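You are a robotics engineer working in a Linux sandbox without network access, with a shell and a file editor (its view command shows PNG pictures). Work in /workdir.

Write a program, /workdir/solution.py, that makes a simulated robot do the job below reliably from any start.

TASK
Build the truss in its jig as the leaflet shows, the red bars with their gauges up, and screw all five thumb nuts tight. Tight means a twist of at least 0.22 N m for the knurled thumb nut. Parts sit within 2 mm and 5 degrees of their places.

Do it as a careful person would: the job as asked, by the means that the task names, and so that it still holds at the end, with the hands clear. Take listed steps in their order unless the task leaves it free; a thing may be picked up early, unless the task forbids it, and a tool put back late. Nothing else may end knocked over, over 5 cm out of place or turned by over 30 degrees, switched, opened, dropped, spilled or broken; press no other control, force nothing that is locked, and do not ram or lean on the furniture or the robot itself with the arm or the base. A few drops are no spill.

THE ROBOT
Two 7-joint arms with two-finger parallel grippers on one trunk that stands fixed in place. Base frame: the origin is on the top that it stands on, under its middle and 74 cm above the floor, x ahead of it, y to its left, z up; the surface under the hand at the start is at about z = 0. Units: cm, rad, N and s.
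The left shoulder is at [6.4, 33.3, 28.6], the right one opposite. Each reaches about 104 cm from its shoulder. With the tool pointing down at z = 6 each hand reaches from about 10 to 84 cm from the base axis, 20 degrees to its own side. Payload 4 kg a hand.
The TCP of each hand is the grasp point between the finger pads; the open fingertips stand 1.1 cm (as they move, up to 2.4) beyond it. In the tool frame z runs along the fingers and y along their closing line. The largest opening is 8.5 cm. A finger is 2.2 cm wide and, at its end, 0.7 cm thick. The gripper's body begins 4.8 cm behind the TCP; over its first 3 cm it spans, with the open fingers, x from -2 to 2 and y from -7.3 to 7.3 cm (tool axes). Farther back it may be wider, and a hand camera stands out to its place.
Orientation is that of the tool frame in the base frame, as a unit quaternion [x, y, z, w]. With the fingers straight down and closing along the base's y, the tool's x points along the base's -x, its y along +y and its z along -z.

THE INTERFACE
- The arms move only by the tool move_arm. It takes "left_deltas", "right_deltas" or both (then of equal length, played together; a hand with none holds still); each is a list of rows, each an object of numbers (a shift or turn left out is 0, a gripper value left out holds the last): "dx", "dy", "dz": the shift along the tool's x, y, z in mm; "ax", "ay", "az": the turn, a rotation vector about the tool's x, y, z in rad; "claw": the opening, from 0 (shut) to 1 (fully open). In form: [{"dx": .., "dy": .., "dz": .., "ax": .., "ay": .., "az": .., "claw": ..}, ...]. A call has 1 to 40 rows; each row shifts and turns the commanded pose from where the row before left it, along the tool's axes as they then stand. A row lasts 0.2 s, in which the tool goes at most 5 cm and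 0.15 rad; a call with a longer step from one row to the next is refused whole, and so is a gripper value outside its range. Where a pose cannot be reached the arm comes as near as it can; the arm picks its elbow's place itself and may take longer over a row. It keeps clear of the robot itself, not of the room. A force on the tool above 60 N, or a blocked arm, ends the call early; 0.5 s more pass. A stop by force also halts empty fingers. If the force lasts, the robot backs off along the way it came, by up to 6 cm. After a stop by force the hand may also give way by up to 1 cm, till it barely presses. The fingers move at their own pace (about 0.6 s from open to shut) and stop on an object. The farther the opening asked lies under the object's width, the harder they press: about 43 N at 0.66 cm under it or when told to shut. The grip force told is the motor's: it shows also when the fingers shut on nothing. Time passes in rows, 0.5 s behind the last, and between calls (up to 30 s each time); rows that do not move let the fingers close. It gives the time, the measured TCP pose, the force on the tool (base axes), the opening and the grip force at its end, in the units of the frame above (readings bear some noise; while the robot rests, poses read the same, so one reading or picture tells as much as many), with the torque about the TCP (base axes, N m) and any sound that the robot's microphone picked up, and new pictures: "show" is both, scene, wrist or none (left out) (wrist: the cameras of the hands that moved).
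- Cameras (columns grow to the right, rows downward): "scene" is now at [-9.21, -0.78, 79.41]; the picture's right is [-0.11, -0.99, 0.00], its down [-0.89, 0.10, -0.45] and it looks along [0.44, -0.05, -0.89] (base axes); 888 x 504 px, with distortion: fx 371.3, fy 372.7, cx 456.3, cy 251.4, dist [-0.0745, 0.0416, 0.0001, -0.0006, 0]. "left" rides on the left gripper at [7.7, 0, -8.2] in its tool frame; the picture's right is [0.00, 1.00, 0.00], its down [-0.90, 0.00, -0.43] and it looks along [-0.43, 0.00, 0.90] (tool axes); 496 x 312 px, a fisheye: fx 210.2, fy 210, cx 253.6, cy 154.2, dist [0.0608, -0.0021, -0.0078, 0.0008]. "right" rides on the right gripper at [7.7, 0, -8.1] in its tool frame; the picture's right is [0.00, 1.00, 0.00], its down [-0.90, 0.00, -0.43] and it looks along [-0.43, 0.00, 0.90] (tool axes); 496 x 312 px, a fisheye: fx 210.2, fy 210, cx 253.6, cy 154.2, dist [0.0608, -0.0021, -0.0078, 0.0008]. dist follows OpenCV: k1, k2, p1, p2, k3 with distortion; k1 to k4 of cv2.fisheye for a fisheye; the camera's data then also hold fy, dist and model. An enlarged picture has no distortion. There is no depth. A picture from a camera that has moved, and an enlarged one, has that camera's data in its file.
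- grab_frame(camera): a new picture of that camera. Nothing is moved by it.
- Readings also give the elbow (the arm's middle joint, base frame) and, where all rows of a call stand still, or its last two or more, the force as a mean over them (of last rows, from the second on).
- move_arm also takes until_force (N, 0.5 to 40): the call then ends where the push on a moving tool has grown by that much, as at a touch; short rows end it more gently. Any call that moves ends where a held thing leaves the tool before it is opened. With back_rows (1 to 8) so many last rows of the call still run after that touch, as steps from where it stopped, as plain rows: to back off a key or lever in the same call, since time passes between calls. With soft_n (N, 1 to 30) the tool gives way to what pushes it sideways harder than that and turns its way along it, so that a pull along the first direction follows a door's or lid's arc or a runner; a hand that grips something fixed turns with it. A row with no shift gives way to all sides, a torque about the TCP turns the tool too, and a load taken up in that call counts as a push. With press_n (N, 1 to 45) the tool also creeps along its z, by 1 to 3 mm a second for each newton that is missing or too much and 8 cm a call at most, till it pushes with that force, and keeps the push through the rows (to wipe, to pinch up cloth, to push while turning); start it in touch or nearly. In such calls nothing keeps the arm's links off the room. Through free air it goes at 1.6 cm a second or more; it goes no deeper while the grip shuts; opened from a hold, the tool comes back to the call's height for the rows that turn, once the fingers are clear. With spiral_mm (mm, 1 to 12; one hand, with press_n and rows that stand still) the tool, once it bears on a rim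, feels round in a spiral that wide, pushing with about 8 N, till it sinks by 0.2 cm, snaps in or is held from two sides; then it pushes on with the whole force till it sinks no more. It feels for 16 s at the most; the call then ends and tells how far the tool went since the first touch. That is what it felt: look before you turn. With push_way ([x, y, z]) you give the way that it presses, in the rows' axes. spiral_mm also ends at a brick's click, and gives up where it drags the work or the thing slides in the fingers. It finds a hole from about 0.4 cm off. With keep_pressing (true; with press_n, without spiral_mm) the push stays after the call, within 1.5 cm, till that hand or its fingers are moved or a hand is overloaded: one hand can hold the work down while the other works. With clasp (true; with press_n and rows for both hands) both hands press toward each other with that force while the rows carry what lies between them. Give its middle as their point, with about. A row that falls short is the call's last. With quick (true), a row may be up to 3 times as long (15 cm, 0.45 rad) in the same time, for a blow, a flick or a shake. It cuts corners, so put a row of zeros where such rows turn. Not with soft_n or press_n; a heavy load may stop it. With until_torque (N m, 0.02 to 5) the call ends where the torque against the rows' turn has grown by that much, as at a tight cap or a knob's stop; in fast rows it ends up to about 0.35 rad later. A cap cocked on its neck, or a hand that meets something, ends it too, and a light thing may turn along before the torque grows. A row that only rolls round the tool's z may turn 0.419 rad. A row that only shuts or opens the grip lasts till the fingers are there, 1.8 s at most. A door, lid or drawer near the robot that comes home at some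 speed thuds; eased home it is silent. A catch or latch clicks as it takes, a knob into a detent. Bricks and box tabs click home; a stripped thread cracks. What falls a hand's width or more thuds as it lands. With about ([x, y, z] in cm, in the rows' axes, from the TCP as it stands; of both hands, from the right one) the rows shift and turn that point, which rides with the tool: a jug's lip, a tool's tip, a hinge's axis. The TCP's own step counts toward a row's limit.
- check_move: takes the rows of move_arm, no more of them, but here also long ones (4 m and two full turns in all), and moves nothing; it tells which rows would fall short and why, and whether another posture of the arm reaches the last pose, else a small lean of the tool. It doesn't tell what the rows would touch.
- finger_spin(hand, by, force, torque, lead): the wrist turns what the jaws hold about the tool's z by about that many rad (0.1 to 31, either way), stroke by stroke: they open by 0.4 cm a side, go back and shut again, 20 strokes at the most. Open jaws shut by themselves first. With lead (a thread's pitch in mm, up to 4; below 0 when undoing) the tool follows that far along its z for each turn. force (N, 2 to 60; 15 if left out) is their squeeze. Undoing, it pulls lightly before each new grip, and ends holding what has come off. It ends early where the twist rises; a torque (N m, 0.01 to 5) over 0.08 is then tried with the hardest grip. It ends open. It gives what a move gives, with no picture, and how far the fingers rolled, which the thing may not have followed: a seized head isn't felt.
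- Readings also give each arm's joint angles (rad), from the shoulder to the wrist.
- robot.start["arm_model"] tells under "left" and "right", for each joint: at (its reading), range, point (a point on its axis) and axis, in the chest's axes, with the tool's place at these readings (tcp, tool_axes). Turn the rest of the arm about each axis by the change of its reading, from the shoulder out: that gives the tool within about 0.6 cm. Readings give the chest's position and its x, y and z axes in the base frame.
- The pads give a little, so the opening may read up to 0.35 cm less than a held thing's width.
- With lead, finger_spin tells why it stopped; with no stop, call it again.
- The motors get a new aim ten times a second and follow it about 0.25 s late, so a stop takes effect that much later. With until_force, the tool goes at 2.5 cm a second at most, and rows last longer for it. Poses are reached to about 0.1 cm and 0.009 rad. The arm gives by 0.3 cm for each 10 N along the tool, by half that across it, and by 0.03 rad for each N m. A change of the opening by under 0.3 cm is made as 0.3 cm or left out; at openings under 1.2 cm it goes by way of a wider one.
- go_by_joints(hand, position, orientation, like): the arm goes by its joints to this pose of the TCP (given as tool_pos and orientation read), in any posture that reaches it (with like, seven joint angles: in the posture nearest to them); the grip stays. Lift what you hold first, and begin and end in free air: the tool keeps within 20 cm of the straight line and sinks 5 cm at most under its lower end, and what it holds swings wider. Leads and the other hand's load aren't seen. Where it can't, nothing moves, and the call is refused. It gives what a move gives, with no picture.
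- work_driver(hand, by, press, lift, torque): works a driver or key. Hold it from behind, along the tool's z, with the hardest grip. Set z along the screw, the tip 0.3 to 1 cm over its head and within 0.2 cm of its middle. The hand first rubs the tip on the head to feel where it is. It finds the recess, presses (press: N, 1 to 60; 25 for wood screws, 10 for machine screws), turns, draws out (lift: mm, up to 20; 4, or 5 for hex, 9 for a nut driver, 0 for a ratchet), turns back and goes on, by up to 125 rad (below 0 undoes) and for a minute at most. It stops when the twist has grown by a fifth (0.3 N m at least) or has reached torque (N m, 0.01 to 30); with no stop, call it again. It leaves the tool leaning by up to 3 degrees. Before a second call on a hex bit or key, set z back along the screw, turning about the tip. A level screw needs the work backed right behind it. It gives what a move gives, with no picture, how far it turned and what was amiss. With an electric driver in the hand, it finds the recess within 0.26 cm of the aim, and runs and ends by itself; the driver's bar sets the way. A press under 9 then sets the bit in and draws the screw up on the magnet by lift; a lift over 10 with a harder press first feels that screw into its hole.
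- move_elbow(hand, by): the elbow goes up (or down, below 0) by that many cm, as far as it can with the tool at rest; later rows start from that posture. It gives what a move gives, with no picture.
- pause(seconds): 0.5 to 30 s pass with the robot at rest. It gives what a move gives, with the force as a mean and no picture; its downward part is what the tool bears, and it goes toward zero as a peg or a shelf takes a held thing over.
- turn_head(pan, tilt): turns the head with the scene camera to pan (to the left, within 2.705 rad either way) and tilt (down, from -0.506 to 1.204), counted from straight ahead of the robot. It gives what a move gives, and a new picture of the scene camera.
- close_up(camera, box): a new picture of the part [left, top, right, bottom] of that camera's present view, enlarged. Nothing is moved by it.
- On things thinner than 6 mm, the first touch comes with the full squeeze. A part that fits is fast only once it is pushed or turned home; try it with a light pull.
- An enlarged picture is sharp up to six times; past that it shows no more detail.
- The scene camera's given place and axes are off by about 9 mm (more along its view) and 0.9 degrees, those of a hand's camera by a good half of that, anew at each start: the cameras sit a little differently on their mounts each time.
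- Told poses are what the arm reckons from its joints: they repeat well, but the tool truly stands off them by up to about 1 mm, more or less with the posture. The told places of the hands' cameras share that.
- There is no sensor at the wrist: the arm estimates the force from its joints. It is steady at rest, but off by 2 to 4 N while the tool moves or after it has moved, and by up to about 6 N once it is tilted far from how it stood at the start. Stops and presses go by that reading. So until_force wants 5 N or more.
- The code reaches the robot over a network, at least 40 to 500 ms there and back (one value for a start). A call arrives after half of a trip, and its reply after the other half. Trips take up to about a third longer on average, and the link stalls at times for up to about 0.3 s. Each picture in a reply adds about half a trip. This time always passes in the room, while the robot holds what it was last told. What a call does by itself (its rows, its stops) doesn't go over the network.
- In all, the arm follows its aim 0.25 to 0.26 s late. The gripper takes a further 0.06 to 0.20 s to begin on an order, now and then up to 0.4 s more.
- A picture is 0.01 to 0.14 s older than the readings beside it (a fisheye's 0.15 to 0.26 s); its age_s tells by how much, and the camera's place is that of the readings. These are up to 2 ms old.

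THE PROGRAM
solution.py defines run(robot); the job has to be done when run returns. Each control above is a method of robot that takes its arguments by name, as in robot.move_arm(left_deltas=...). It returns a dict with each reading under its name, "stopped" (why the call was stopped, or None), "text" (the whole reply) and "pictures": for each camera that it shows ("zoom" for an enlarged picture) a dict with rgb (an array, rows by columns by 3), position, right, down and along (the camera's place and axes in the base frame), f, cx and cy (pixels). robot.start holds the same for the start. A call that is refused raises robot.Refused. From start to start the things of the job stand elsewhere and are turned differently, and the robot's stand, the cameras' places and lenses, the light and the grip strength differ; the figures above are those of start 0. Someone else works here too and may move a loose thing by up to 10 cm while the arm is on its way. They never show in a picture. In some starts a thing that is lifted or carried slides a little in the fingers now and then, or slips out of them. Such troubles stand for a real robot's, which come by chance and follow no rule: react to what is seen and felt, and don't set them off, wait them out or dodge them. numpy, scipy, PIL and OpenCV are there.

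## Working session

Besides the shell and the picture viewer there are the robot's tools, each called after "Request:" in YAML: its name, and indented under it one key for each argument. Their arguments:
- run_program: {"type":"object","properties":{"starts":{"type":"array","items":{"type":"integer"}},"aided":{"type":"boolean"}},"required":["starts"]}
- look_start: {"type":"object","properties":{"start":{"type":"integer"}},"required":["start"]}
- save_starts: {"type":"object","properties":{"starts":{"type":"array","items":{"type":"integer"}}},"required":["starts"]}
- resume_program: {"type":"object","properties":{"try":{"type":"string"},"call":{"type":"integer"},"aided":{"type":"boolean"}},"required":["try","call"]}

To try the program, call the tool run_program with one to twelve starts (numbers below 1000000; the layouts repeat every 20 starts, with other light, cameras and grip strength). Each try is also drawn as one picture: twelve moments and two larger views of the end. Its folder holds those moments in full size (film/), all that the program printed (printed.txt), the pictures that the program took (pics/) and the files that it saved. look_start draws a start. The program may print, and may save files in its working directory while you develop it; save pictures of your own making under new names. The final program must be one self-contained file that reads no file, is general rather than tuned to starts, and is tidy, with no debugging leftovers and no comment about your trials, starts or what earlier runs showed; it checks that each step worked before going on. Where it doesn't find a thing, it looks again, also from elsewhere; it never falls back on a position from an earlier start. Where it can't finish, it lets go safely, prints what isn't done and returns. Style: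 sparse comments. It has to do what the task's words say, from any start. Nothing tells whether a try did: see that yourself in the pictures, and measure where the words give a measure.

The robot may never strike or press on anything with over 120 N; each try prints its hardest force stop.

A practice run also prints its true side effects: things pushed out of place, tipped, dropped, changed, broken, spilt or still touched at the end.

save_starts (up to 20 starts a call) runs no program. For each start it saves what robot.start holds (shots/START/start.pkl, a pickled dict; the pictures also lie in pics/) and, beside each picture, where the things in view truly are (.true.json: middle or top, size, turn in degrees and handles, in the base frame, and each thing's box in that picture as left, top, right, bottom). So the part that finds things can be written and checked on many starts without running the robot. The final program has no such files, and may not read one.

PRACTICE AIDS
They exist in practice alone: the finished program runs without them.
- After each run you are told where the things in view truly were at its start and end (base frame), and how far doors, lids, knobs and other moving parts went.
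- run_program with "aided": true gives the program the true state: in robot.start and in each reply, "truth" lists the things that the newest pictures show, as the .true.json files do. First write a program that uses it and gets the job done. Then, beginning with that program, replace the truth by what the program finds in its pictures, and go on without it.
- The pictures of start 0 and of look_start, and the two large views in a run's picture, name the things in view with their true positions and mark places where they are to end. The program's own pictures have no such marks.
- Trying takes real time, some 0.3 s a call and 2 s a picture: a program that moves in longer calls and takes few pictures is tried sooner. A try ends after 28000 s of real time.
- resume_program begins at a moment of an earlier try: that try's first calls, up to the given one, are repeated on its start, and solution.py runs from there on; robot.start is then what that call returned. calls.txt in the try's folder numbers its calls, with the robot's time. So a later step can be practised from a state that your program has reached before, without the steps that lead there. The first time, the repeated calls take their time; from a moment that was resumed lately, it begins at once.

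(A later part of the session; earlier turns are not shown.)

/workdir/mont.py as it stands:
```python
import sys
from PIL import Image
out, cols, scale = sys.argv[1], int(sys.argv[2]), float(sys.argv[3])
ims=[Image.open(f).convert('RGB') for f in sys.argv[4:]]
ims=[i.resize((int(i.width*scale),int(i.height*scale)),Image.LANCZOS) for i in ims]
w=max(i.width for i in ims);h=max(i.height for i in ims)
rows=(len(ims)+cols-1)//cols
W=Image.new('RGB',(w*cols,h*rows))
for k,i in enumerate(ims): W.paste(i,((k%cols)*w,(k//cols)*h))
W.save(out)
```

View /workdir/v/a.png

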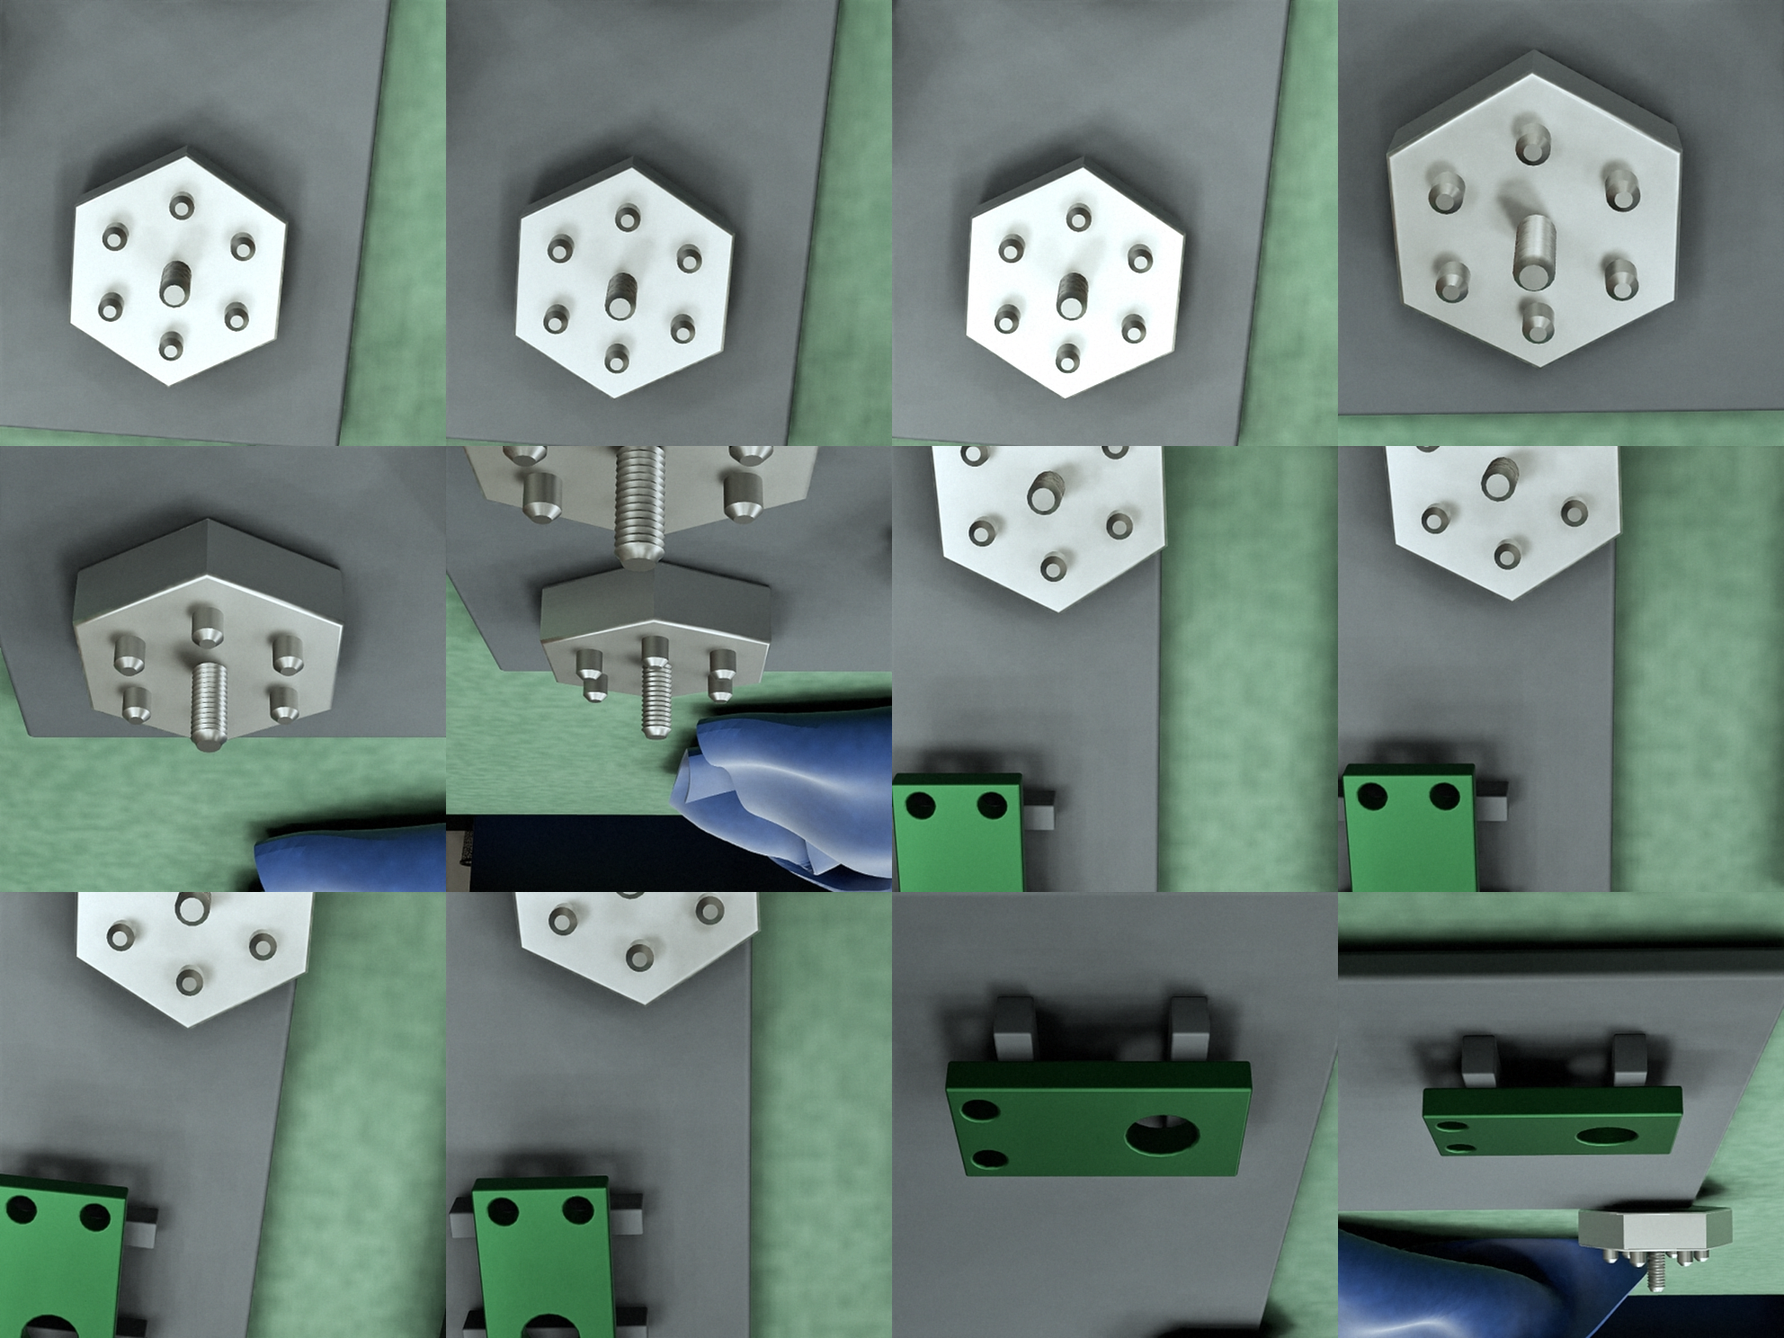

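View /workdir/v/b.png

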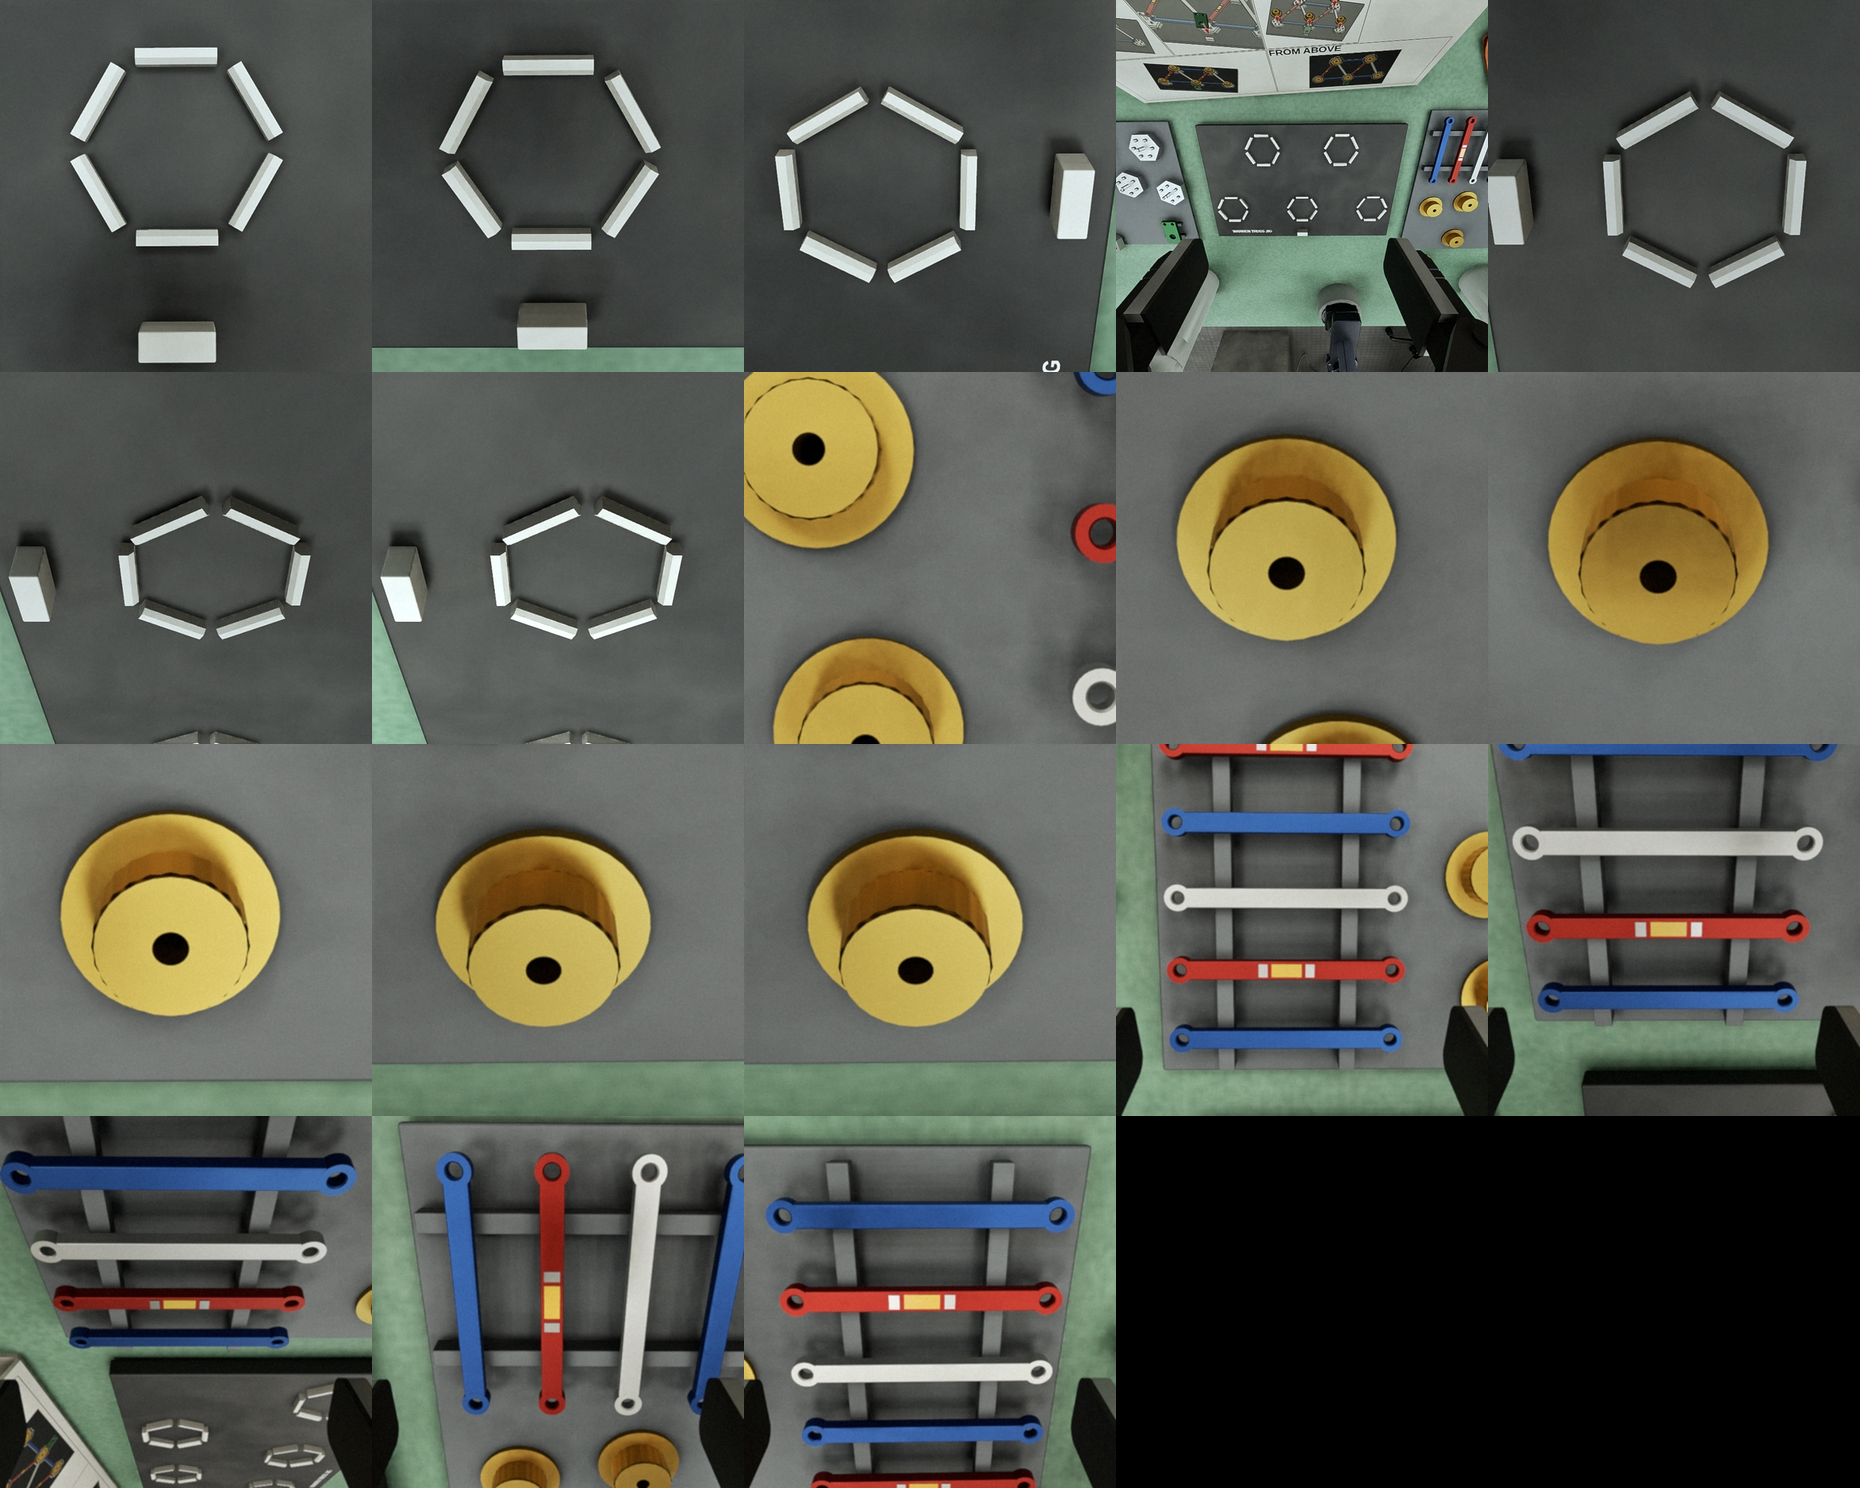

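```bash
cd /workdir && cat > dev/geo.py <<'E'
import pickle, numpy as np, cv2
from scipy.spatial.transform import Rotation as Rot
from scipy.optimize import least_squares
from scipy.ndimage import map_coordinates, gaussian_filter
def load(f):
    r=pickle.load(open(f,'rb')); p=r['pictures']['zoom']
    R=np.array([p['right'],p['down'],p['along']]).T
    U,_,V=np.linalg.svd(R)
    return dict(rgb=p['rgb'],img=gaussian_filter(p['rgb'].astype(float),(0.7,0.7,0)),R=U@V,p=np.array(p['position']),f=p['f'],c=np.array([p['cx'],p['cy']]),rep=r)
def proj(v,cal,P):
    R=v['R']@Rot.from_rotvec(cal[3:6]).as_matrix(); p=v['p']+v['R']@cal[:3]
    Q=(P-p)@R
    return Q[:,:2]/Q[:,2:]*v['f']+v['c']
def campos(v,cal): return v['p']+v['R']@cal[:3]
def line(a,b,n=8,m=0.12):
    a,b=np.array(a,float),np.array(b,float); t=np.linspace(m,1-m,n)[:,None]
    return np.hstack([a+(b-a)*t,np.tile((b-a)/np.linalg.norm(b-a),(n,1))])
def circ(c,r,n=16,a0=0,a1=2*np.pi):
    a=a0+(np.arange(n)+.5)/n*(a1-a0); z=0*a
    return np.hstack([np.array(c)+r*np.c_[np.cos(a),np.sin(a),z],np.c_[-np.sin(a),np.cos(a),z]])
def xf(E,yaw,t):
    R=Rot.from_euler('z',yaw).as_matrix(); return np.hstack([E[:,:3]@R.T+t,E[:,3:]@R.T])
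def search(v,cal,E,rng):
    u=proj(v,cal,E[:,:3]); t=proj(v,cal,E[:,:3]+0.01*E[:,3:])-u; t/=np.linalg.norm(t,axis=1)[:,None]; n=np.c_[-t[:,1],t[:,0]]
    s=np.arange(-rng-1,rng+1.01,0.5)
    prof=0
    for k in(-1,0,1):
        X=u[:,None]+s[None,:,None]*n[:,None]+k*t[:,None]
        prof=prof+np.stack([map_coordinates(v['img'][...,c],[X[...,1],X[...,0]],order=1,mode='nearest') for c in range(3)],-1)/3
    g=np.linalg.norm(prof[:,2:]-prof[:,:-2],axis=2); s=s[1:-1]
    pk=(g[:,1:-1]>=g[:,2:])&(g[:,1:-1]>=g[:,:-2])
    sc=np.sqrt(g[:,1:-1])*pk*np.exp(-0.5*(s[1:-1]/rng*1.5)**2); i=sc.argmax(1)+1; k=np.arange(len(u))
    a,b,c=g[k,i-1],g[k,i],g[k,i+1]; d=s[i]+0.25*(a-c)/np.minimum(a-2*b+c,-1e-6)
    ok=(sc.max(1)>0)&(b>5)&(u>3).all(1)&(u<492).all(1)
    return u+n*np.where(ok,d,0)[:,None],n,ok
def fit(views,model,x0,free,cal,calfree,rngs,jit=0.03):
    x=dict(x0); cal=np.array(cal,float); off=np.zeros((len(views),3))
    for rng in rngs:
        M=[search(v,cal+np.r_[o,0,0,0],model(x,campos(v,cal)),rng) for v,o in zip(views,off)]
        cams=[campos(v,cal) for v in views]
        def un(z):
            y=dict(x); y.update(zip(free,z)); k=len(free)
            c=z[k:k+6] if calfree else cal
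            return y,c,z[k+6:].reshape(-1,3)
        def res(z):
            y,c,o=un(z)
            return np.concatenate([((proj(v,c+np.r_[oo,0,0,0],model(y,cp)[:,:3])-q)*n).sum(1)[ok] for v,(q,n,ok),oo,cp in zip(views,M,o,cams)]+[np.repeat(o.ravel()/jit/3,9)])
        r=least_squares(res,np.r_[[x[k] for k in free],cal,off.ravel()],loss='cauchy',f_scale=max(0.4,rng/5),max_nfev=15)
        x,cal,off=un(r.x)
    print({k:round(float(x[k]),3) for k in free},'\ncal',list(np.round(cal,4).tolist()),'med',np.median(np.abs(r.fun)).round(3),'off',np.abs(off).max().round(3))
    return x,cal,off
def draw(views,model,x,cal,off,out,cols=3,S=1):
    ims=[]
    for v,o in zip(views,off):
        im=cv2.resize(v['rgb'][...,::-1].copy(),None,fx=S,fy=S,interpolation=cv2.INTER_CUBIC)
        for u in proj(v,cal+np.r_[o,0,0,0],model(x,campos(v,cal))[:,:3]):
            cv2.circle(im,tuple(np.round(((u+.5)*S-.5)*16).astype(int)),14,(0,0,255),-1,cv2.LINE_AA,4)
        ims.append(im)
    while len(ims)%cols: ims.append(0*ims[0])
    cv2.imwrite(out,np.vstack([np.hstack(ims[i:i+cols]) for i in range(0,len(ims),cols)]))
def back(v,cal,u,z):
    R=v['R']@Rot.from_rotvec(cal[3:6]).as_matrix(); p=campos(v,cal)
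    d=R@np.r_[(np.array(u)-v['c'])/v['f'],1]; return p+d*(z-p[2])/d[2]
E
cat > dev/m1.py <<'E'
from geo import *
V=[load(f'../runs/003_start19/nest{i}.pkl') for i in range(6)]
def nest(x,cam):
    E=[]
    for (i,j) in [(0,0),(-1,0),(1,0),(-.5,1),(.5,1)]:
        c=np.array([i*x['S'],j*x['S']*np.sqrt(.75),0])
        for k in range(6):
            a=k*np.pi/3+np.pi/2; L=x['L']; z=x['z']
            e=[line([x['ro'],-L,z],[x['ro'],L,z]),line([x['rm'],-L,z],[x['rm'],L,z]),line([x['ri'],-L,z-x['ch']],[x['ri'],L,z-x['ch']]),
               line([x['ro'],L,z],[x['rm'],L,z],2,.3),line([x['ro'],-L,z],[x['rm'],-L,z],2,.3)]
            if cam[2]>30: e.pop(1)
            E.append(xf(np.vstack(e),a,c))
    b=[[-x['bw'],x['b0'],x['bz']],[x['bw'],x['b0'],x['bz']],[x['bw'],x['b1'],x['bz']],[-x['bw'],x['b1'],x['bz']]]
    E+=[line(b[i],b[(i+1)%4]) for i in range(4)]
    return xf(np.vstack(E),x['yaw'],[x['x'],x['y'],0])
x=dict(S=13,L=1.05,z=2.0,ro=2.65,rm=2.45,ri=2.25,ch=0.2,bw=0.9,b0=-4.5,b1=-5.3,bz=2.6,yaw=-np.pi/2,x=25.5,y=8.5)
cs=[]
for v in V:
    m=(v['rgb'].min(2)>150).astype(np.uint8); n,l,st,ce=cv2.connectedComponentsWithStats(m)
    if v['f']<600: cs.append(None); continue
    k=[i for i in range(1,n) if st[i,4]>500 and np.linalg.norm(ce[i]-[250,230])<190]; k=sorted(k,key=lambda i:np.linalg.norm(ce[i]-[250,230]))[:6]
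    cs.append(ce[k].mean(0))
def r0(z): return np.concatenate([(proj(v,z[:6],z[None,6:9])[0]-c) for v,c in zip(V[:5],cs) if c is not None]+[z[:3]/.5,z[3:6]/.01,[(z[8]-1.9)*10]])
z=least_squares(r0,np.r_[np.zeros(6),25.5,8.5,1.9]).x; print(z.round(3)); x.update(x=z[6],y=z[7])
x,cal,off=fit(V,nest,x,['x','y','yaw'],z[:6],True,[12,8,5])
x,cal,off=fit(V,nest,x,list(x),cal,True,[6,4,3,2,2])
draw(V,nest,x,cal,off,'../v/a.png')
E
cd dev && time python3 m1.py
```

```text
[ 4.2500e-01  1.8000e-01 -1.5400e-01  6.0000e-03 -1.4000e-02 -4.0000e-03
  2.6538e+01  8.5500e+00  1.9740e+00]
{'x': 26.62, 'y': 8.517, 'yaw': -1.572} 
cal [0.3533, 0.0171, -0.0691, -0.0006, -0.005, 0.0053] med 0.386 off 1.606
{'S': 13.927, 'L': 1.198, 'z': 2.137, 'ro': 2.835, 'rm': 2.615, 'ri': 2.416, 'ch': 0.231, 'bw': 1.125, 'b0': -4.683, 'b1': -5.666, 'bz': 2.946, 'yaw': -1.572, 'x': 26.71, 'y': 8.549} 
cal [0.3835, 0.0398, -1.485, 0.0011, -0.0057, 0.0056] med 0.214 off 0.26
real	1m1.092s
user	1m10.280s
sys	0m0.180s
```

View /workdir/v/a.png

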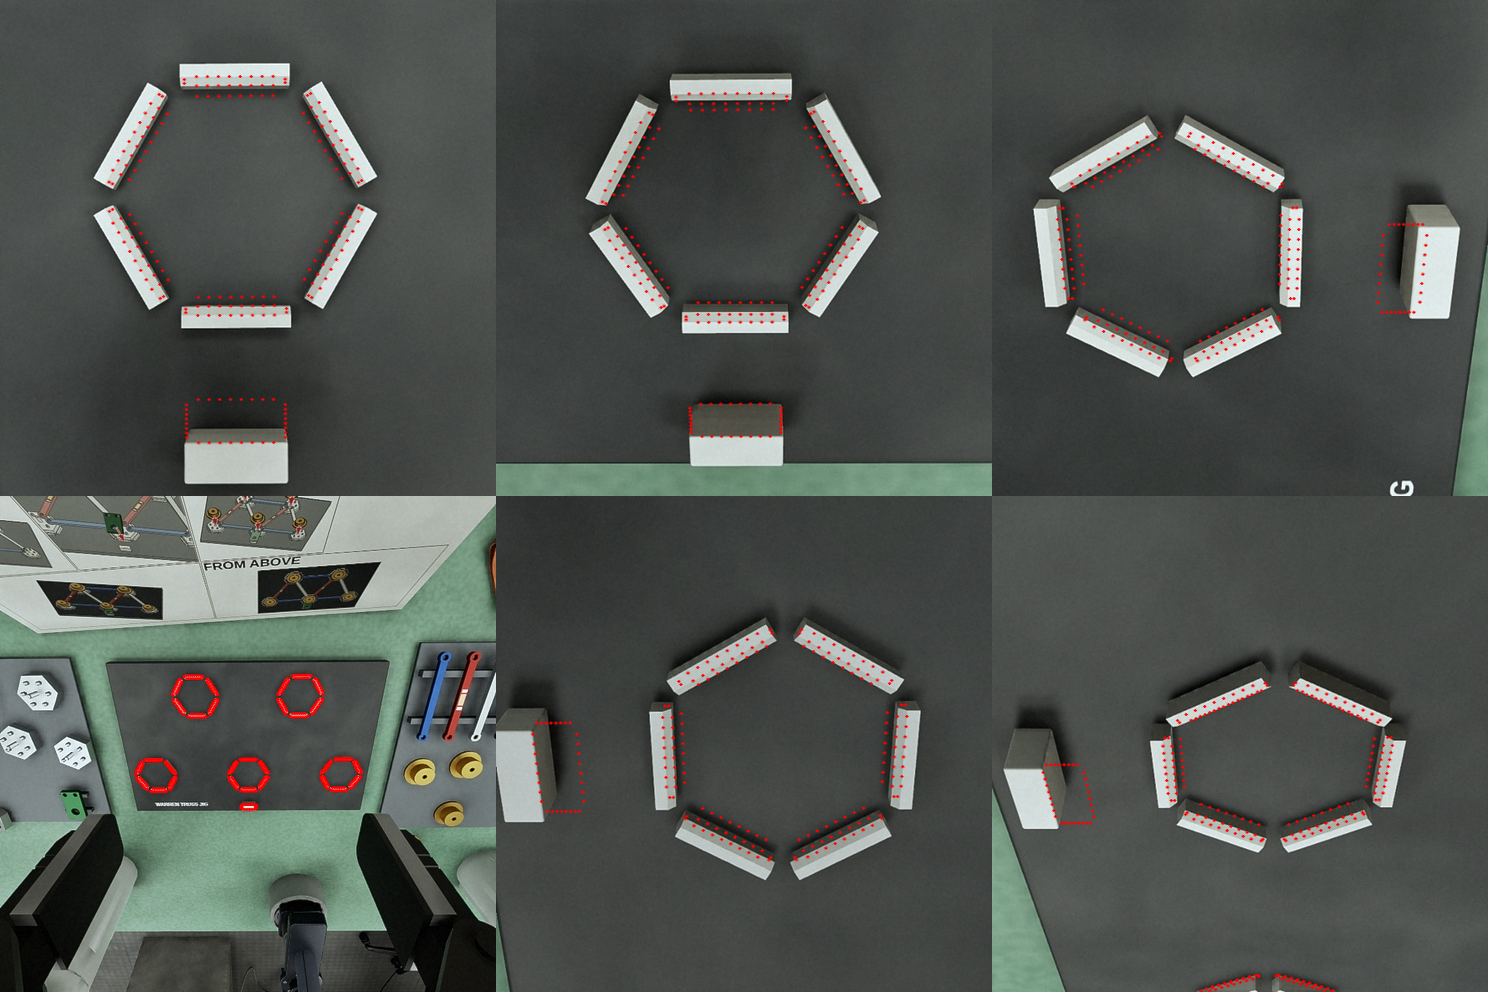

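```bash
cd /workdir/dev && export OMP_NUM_THREADS=1 && python3 - <<'E'
import re
s=open('geo.py').read()
s=s.replace("+[np.repeat(o.ravel()/jit/3,9)])","+[np.repeat(o.ravel()/jit/3,9),np.repeat(c[:3]/1.0,9)])")
s=s.replace("R=Rot.from_euler('z',yaw).as_matrix(); return","c,s=np.cos(yaw),np.sin(yaw); R=np.array([[c,-s,0],[s,c,0],[0,0,1]]); return")
open('geo.py','w').write(s)
s=open('m1.py').read()
s=s.replace("L=1.05,z=2.0,ro=2.65,rm=2.45,ri=2.25,ch=0.2,bw=0.9,b0=-4.5,b1=-5.3","L=1.15,z=2.0,ro=2.8,rm=2.52,ri=2.33,ch=0.2,bw=1.0,b0=-4.9,b1=-5.7")
s=s.replace("""    for (i,j) in [(0,0),(-1,0),(1,0),(-.5,1),(.5,1)]:
        c=np.array([i*x['S'],j*x['S']*np.sqrt(.75),0])
        for k in range(6):""","""    for c in [np.zeros(3)]:
        for k in range(6):""").replace("    b=[[","    E=np.vstack(E); E=[xf(E,0,[i*x['S'],j*x['S']*np.sqrt(.75),0]) for i,j in [(0,0),(-1,0),(1,0),(-.5,1),(.5,1)][:5 if cam[2]>30 else 1]]\n    b=[[")
s=s.replace("x,cal,off=fit(V,nest,x,['x','y','yaw'],z[:6],True,[12,8,5])","x.update(x=26.62,y=8.517); x,cal,off=fit(V,nest,x,['x','y','yaw','z'],[0.3533, 0.0171, -0.0691, -0.0006, -0.005, 0.0053],True,[8,5])")
s=s.replace("draw(V,nest,x,cal,off,'../v/a.png')","print(off.round(3)); draw([V[i] for i in (1,2,5)],nest,x,cal,off[[1,2,5]],'../v/a.png')")
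open('m1.py','w').write(s)
E
time python3 m1.py
```

```text
[ 4.2500e-01  1.8000e-01 -1.5400e-01  6.0000e-03 -1.4000e-02 -4.0000e-03
  2.6538e+01  8.5500e+00  1.9740e+00]
{'x': 26.644, 'y': 8.495, 'yaw': -1.572, 'z': 1.875} 
cal [0.3822, -0.1318, 0.8739, -0.0037, -0.0051, 0.0067] med 0.485 off 0.915
{'S': 13.038, 'L': 1.118, 'z': 1.883, 'ro': 2.684, 'rm': 2.42, 'ri': 2.26, 'ch': 0.155, 'bw': 1.008, 'b0': -4.85, 'b1': -5.651, 'bz': 2.558, 'yaw': -1.567, 'x': 26.637, 'y': 8.465} 
cal [0.4038, -0.183, 1.495, -0.0041, -0.0052, 0.0011] med 0.082 off 0.175
[[-0.023  0.004  0.01 ]
 [ 0.021 -0.013  0.007]
 [ 0.002  0.    -0.007]
 [-0.001  0.004 -0.002]
 [ 0.006 -0.006 -0.017]
 [-0.005  0.161  0.175]]
real	0m12.101s
user	0m11.916s
sys	0m0.144s
```

View /workdir/v/a.png

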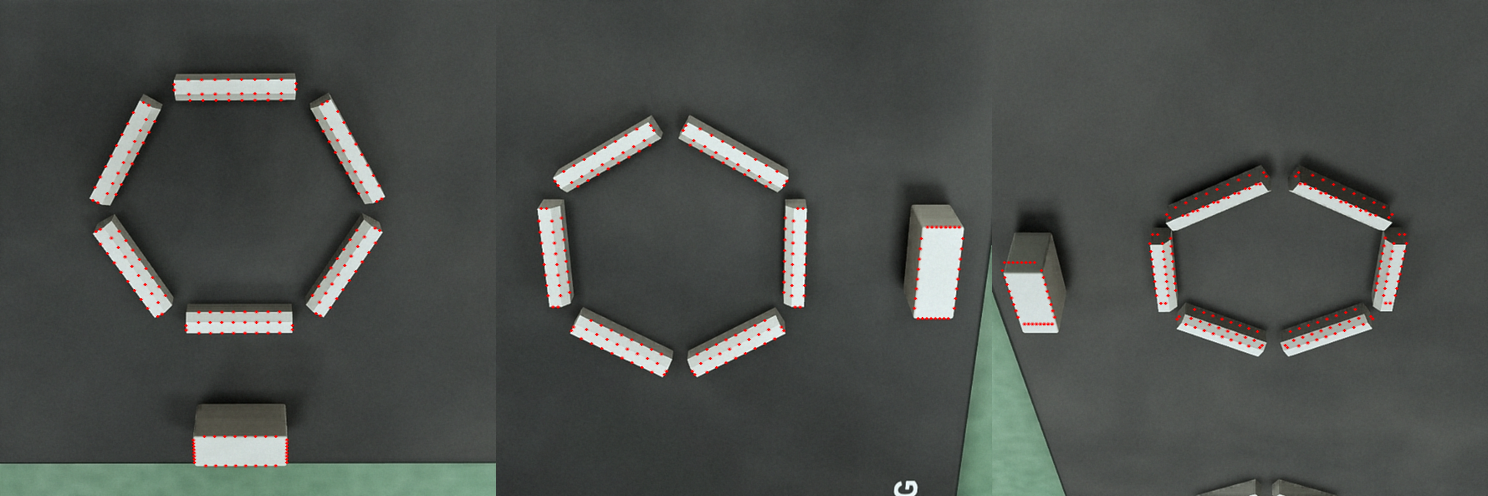

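```bash
cd /workdir/dev && export OMP_NUM_THREADS=1 && python3 - <<'E'
s=open('m1.py').read()
i=s.index("cs=[]")
s=s[:i]+"""
x={'S': 13.038, 'L': 1.118, 'z': 1.883, 'ro': 2.684, 'rm': 2.42, 'ri': 2.26, 'ch': 0.155, 'bw': 1.008, 'b0': -4.85, 'b1': -5.651, 'bz': 2.558, 'yaw': -1.567, 'x': 26.637, 'y': 8.465} 
cal=np.array([0.4038, -0.183, 1.495, -0.0041, -0.0052, 0.0011])
x,cal,off=fit(V[:5],nest,x,list(x),cal,True,[4,3,2,2]); print(off.round(3))
draw(V,nest,x,cal,np.zeros((6,3)),'../v/a.png')
for v in V: print(v['f'],v['c'],v['p'],v['rep']['state']['left_tool_pos'], v['rep'].keys())
"""
open('m1.py','w').write(s)
E
time python3 m1.py
```

```text
{'S': 13.041, 'L': 1.119, 'z': 1.921, 'ro': 2.685, 'rm': 2.42, 'ri': 2.26, 'ch': 0.153, 'bw': 1.008, 'b0': -4.852, 'b1': -5.653, 'bz': 2.596, 'yaw': -1.568, 'x': 26.635, 'y': 8.46} 
cal [0.4057, -0.1716, 1.4516, -0.0042, -0.0051, 0.0013] med 0.083 off 0.022
[[-0.021 -0.005  0.01 ]
 [ 0.022 -0.006  0.011]
 [ 0.001  0.    -0.006]
 [-0.     0.008 -0.002]
 [ 0.001  0.002 -0.012]]
799.2 [250.4 248.5] [25.47  8.51 19.62] [22.02, 8.55, 8.93] dict_keys(['stopped', 'text', '3.80 times; it has an f, cx and cy of its own', 'truth', 'pictures', 'state'])
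799.2 [250.4 248.5] [33.13  8.44 17.85] [25.52, 8.53, 9.57] dict_keys(['stopped', 'text', '3.80 times; it has an f, cx and cy of its own', 'truth', 'pictures', 'state'])
799.2 [250.4 248.5] [25.49  0.9  18.04] [25.47, 8.52, 9.77] dict_keys(['stopped', 'text', '3.80 times; it has an f, cx and cy of its own', 'truth', 'pictures', 'state'])
283.9 [249.3 249.5] [47.99  8.6  37.73] [40.35, 8.59, 29.52] dict_keys(['stopped', 'text', '1.35 times; it has an f, cx and cy of its own', 'truth', 'pictures', 'state'])
799.2 [250.4 248.5] [25.6  16.06 17.93] [25.54, 8.5, 9.65] dict_keys(['stopped', 'text', '3.80 times; it has an f, cx and cy of its own', 'truth', 'pictures', 'state'])
799.2 [250.4 248.5] [25.49 22.62 14.57] [25.53, 12.57, 9.72] dict_keys(['stopped', 'text', '3.80 times; it has an f, cx and cy of its own', 'truth', 'pictures', 'state'])
real	0m2.616s
user	0m2.514s
sys	0m0.096s
```

View /workdir/v/a.png

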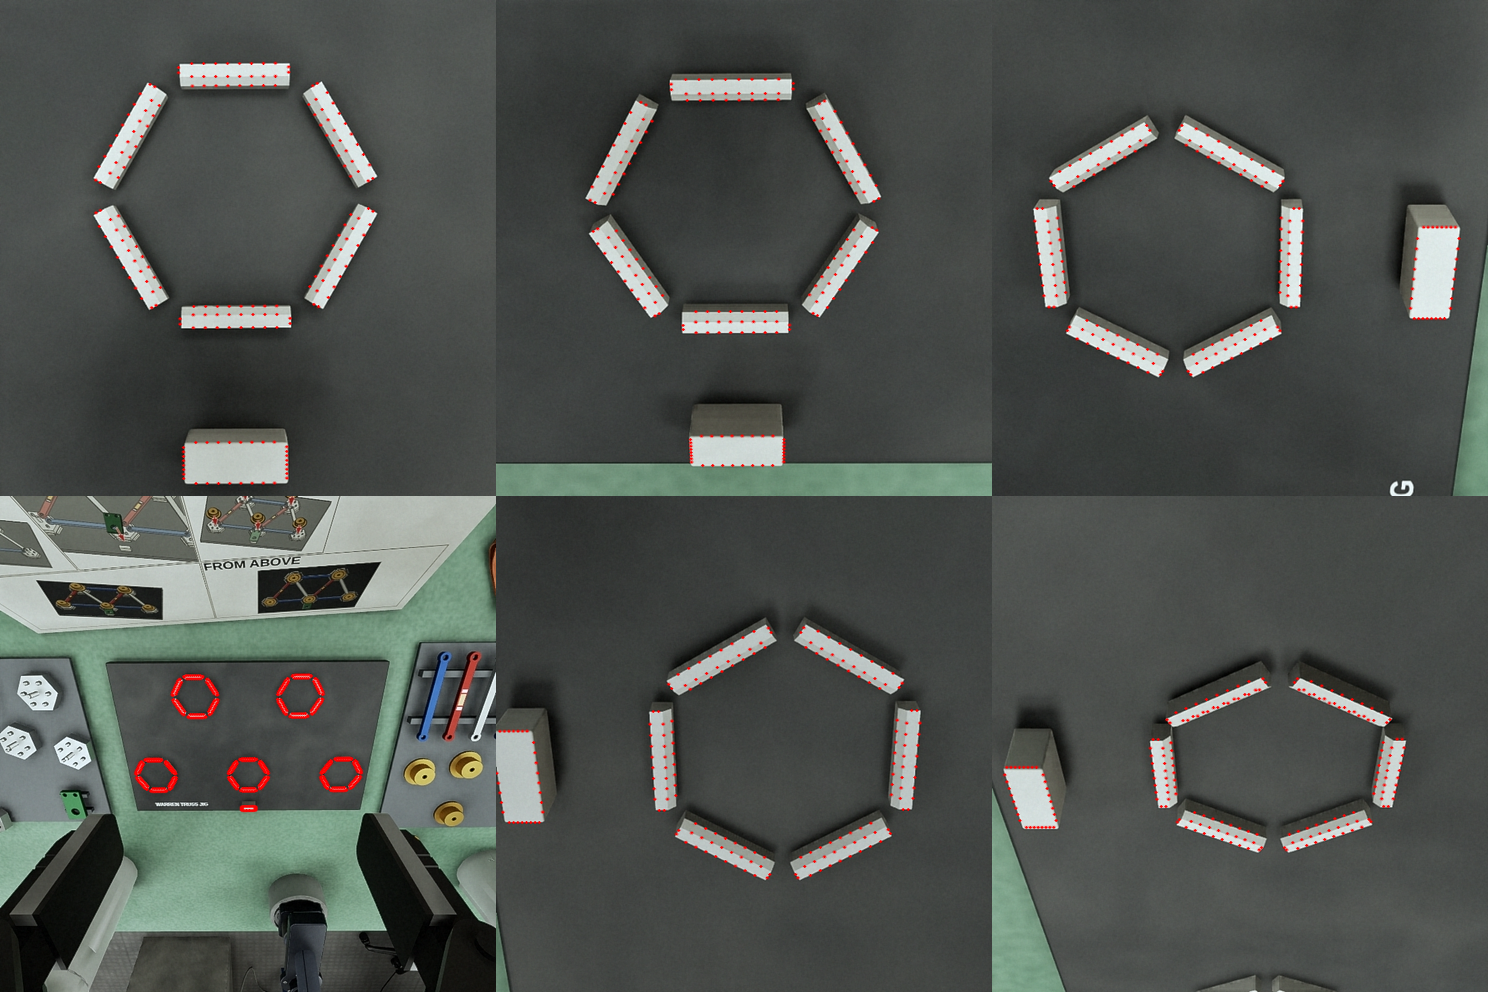

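```bash
cd /workdir/dev && export OMP_NUM_THREADS=1 && cat > m2.py <<'E'
from geo import *
cal=np.array([0.4057, -0.1716, 1.4516, -0.0042, -0.0051, 0.0013])
V=[load(f'../runs/003_start19/plate{i}.pkl') for i in (0,3,4,5)]
def vert(c,r,z0,z1,cam,n=3):
    d=cam[:2]-c[:2]; d/=np.linalg.norm(d); p=np.array([-d[1],d[0]])*r
    return np.vstack([line([*(c[:2]+s*p),z0],[*(c[:2]+s*p),z1],n,.2) for s in(-1,1)])
def plate(x,cam,full=True):
    R=x['a']/np.cos(np.pi/6); H=[np.array([x['x']+R*np.cos(x['yaw']+k*np.pi/3),x['y']+R*np.sin(x['yaw']+k*np.pi/3),x['z']]) for k in range(7)]
    E=[line(H[k],H[k+1]) for k in range(6)]
    if not full: return np.vstack(E)
    c0=np.array([x['x'],x['y'],x['z']])
    for k in (0,5): E.append(line(H[k]-[0,0,x['t']],H[k+1]-[0,0,x['t']]))
    for k in range(6):
        c=c0+(H[k]-c0)/R*x['pc']
        E+=[circ(c+[0,0,x['ph']],x['pt'],8),vert(c,x['pr'],x['z'],x['z']+.4,cam)]
    E+=[circ(c0+[0,0,x['sh']],x['st'],12),vert(c0,x['sr'],x['z']+.3,x['z']+1.5,cam,6)]
    return np.vstack(E)
x=dict(a=2.2,x=38.5,y=42.7,z=2.0,yaw=-np.pi/2,t=1.2,pc=1.5,ph=0.55,pt=0.13,pr=.25,sh=1.5,st=.2,sr=.3)
x,cal,off=fit(V,lambda x,c:plate(x,c,False),x,['x','y','yaw','z'],cal,False,[14,8,5])
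x,cal,off=fit(V,plate,x,list(x),cal,False,[8,5,3,2,2]); print(off.round(3))
draw(V,plate,x,cal,off,'../v/a.png',4)
V=[load(f'../runs/003_start19/hang{i}.pkl') for i in (1,3,4,5)]
def hang(x,cam,full=True):
    w,l,z=x['w'],x['l'],x['z']; b=[[-l,-w,z],[l,-w,z],[l,w,z],[-l,w,z]]
    E=[line(b[i],b[(i+1)%4]) for i in range(4)]
    if full: E+=[circ([x['hx'],s*x['hy'],z],x['hr']) for s in(-1,1)]+[circ([x['bx'],0,z],x['br'])]
    return xf(np.vstack(E),x['yaw'],[x['x'],x['y'],0])
x=dict(w=1.35,l=2.45,z=2.2,x=21.7,y=34.3,yaw=0,hx=1.85,hy=.75,hr=.3,bx=-1.05,br=.6)
x,cal,off=fit(V,lambda x,c:hang(x,c,False),x,['x','y','yaw','z'],cal,False,[14,8,5])
x,cal,off=fit(V,hang,x,list(x),cal,False,[8,5,3,2,2]); print(off.round(3))
draw(V,hang,x,cal,off,'../v/b.png',4)
V=[load(f'../runs/003_start19/nut{i}.pkl') for i in (0,1,2,3,4)]
cs=[]
for v in V:
    m=(v['rgb'].max(2)<45).astype(np.uint8); n,l,st,ce=cv2.connectedComponentsWithStats(m); cs.append(ce[1+st[1:,4].argmax()])
def r0(z): return np.concatenate([(proj(v,z[:6],np.array([[26.5,-16,2.4] if i else [27.6,-22.2,2.4]]))[0]-c)/3 for i,(v,c) in enumerate(zip(V,cs))]+[z[:3]/1,z[3:6]/.01])
z=least_squares(r0,np.zeros(6)); print(z.x.round(3),z.fun.round(1)); cal=z.x
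def nut(x,cam):
    c=np.array([x['x'],x['y'],0]); a=np.arctan2(*(cam-c)[1::-1])
    return np.vstack([circ(c+[0,0,x['z']],x['hr']),circ(c+[0,0,x['z']],x['kr'],24,a-1.3,a+1.3),circ(c+[0,0,x['fz']],2.0,24,a-1.9,a+1.9),circ(c+[0,0,x['bz']],2.0,10,a-.7,a+.7),vert(c,x['ko'],1.3,2.2,cam)])
x=dict(x=26.5,y=-16,z=2.4,hr=.31,kr=1.27,fz=1.1,bz=.8,ko=1.32)
V=V[1:]
x,cal,off=fit(V,nut,x,['x','y'],cal,True,[14,8,5])
x,cal,off=fit(V,nut,x,list(x),cal,True,[8,5,3,2,2]); print(off.round(3))
draw(V,nut,x,cal,off,'../v/c.png',4)
V=[load(f'../runs/003_start19/bar{i}.pkl') for i in (1,2,3,4)]
def bar(x,cam):
    z=x['z']; E=[line([-4.4,s*x['w'],z],[4.4,s*x['w'],z],12,.02) for s in(-1,1)]
    E+=[circ([s*x['h'],0,z],x['hr']) for s in (-1,1)]+[circ([x['h'],0,z],x['er'],12,-2,2),circ([-x['h'],0,z],x['er'],12,np.pi-2,np.pi+2)]
    E+=[line([s*x[k],-.2,z],[s*x[k],.2,z],2) for s in (-1,1) for k in ('g1','g2','g3')]
    return xf(np.vstack(E),x['yaw'],[x['x'],x['y'],0])
x=dict(x=37.5,y=-17.7,z=2.4,yaw=0,w=.4,h=5,hr=.3,er=.55,g1=.7,g2=.9,g3=1.3)
x,cal,off=fit(V,bar,x,['x','y','yaw'],cal,True,[8,5])
x,cal,off=fit(V,bar,x,list(x),cal,True,[5,3,2,2]); print(off.round(3))
draw(V,bar,x,cal,off,'../v/d.png',4)
E
python3 m2.py; cd ..; python3 mont.py v/a.png 1 0.85 v/a.png v/b.png v/c.png v/d.png
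```

```text
{'x': 38.535, 'y': 42.763, 'yaw': -1.567, 'z': 1.918} 
cal [0.4057, -0.1716, 1.4516, -0.0042, -0.0051, 0.0013] med 0.233 off 0.07
{'a': 2.176, 'x': 38.537, 'y': 42.641, 'z': 2.028, 'yaw': -1.568, 't': 1.236, 'pc': 1.511, 'ph': 0.58, 'pt': 0.133, 'pr': 0.251, 'sh': 1.542, 'st': 0.2, 'sr': 0.303} 
cal [0.4057, -0.1716, 1.4516, -0.0042, -0.0051, 0.0013] med 0.221 off 0.017
[[-0.    -0.    -0.   ]
 [ 0.015 -0.008 -0.002]
 [-0.001  0.016  0.017]
 [-0.014 -0.005 -0.011]]
{'x': 21.669, 'y': 34.22, 'yaw': 0.004, 'z': 2.257} 
cal [0.4057, -0.1716, 1.4516, -0.0042, -0.0051, 0.0013] med 0.239 off 0.044
{'w': 1.322, 'l': 2.445, 'z': 2.248, 'x': 21.663, 'y': 34.269, 'yaw': 0.003, 'hx': 1.973, 'hy': 0.753, 'hr': 0.315, 'bx': -1.055, 'br': 0.636} 
cal [0.4057, -0.1716, 1.4516, -0.0042, -0.0051, 0.0013] med 0.174 off 0.038
[[-0.007 -0.02   0.002]
 [ 0.016 -0.023  0.005]
 [ 0.009  0.005 -0.004]
 [ 0.038  0.014  0.004]]
[ -1.759  -6.189 -27.971  -0.167   0.064  -0.173] [ 26.3  68.5  -6.2 -12.9  -5.5 -14.3  -5.9 -15.2  -6.9 -22.   -1.8  -6.2
 -28.  -16.7   6.4 -17.3]
{'x': 26.565, 'y': -15.9} 
cal [-0.0237, 0.0558, -22.7466, -0.0177, 0.0316, 0.2227] med 0.371 off 0.405
{'x': 26.543, 'y': -15.888, 'z': 1.841, 'hr': 0.69, 'kr': 0.688, 'fz': 3.024, 'bz': 3.028, 'ko': 1.28} 
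cal [-0.0372, -0.0179, -13.2406, -0.031, 0.0391, 0.483] med 0.082 off 0.017
[[-0.007  0.007 -0.   ]
 [ 0.001 -0.017 -0.   ]
 [-0.     0.008  0.   ]
 [ 0.006 -0.    -0.   ]]
{'x': 37.514, 'y': -17.745, 'yaw': -0.007} 
cal [-0.0146, 0.0428, -12.7988, -0.0313, 0.038, 0.4908] med 0.444 off 0.045
{'x': 37.557, 'y': -17.679, 'z': 2.605, 'yaw': 0.01, 'w': 0.289, 'h': 2.868, 'hr': 0.243, 'er': 0.247, 'g1': 0.382, 'g2': 0.507, 'g3': 0.699} 
cal [-0.025, -0.1206, 0.0356, -0.0499, 0.0441, 0.4854] med 0.052 off 0.005
[[-0.002 -0.004  0.003]
 [ 0.005  0.003 -0.002]
 [-0.003 -0.002 -0.   ]
 [ 0.001  0.001 -0.   ]]
```

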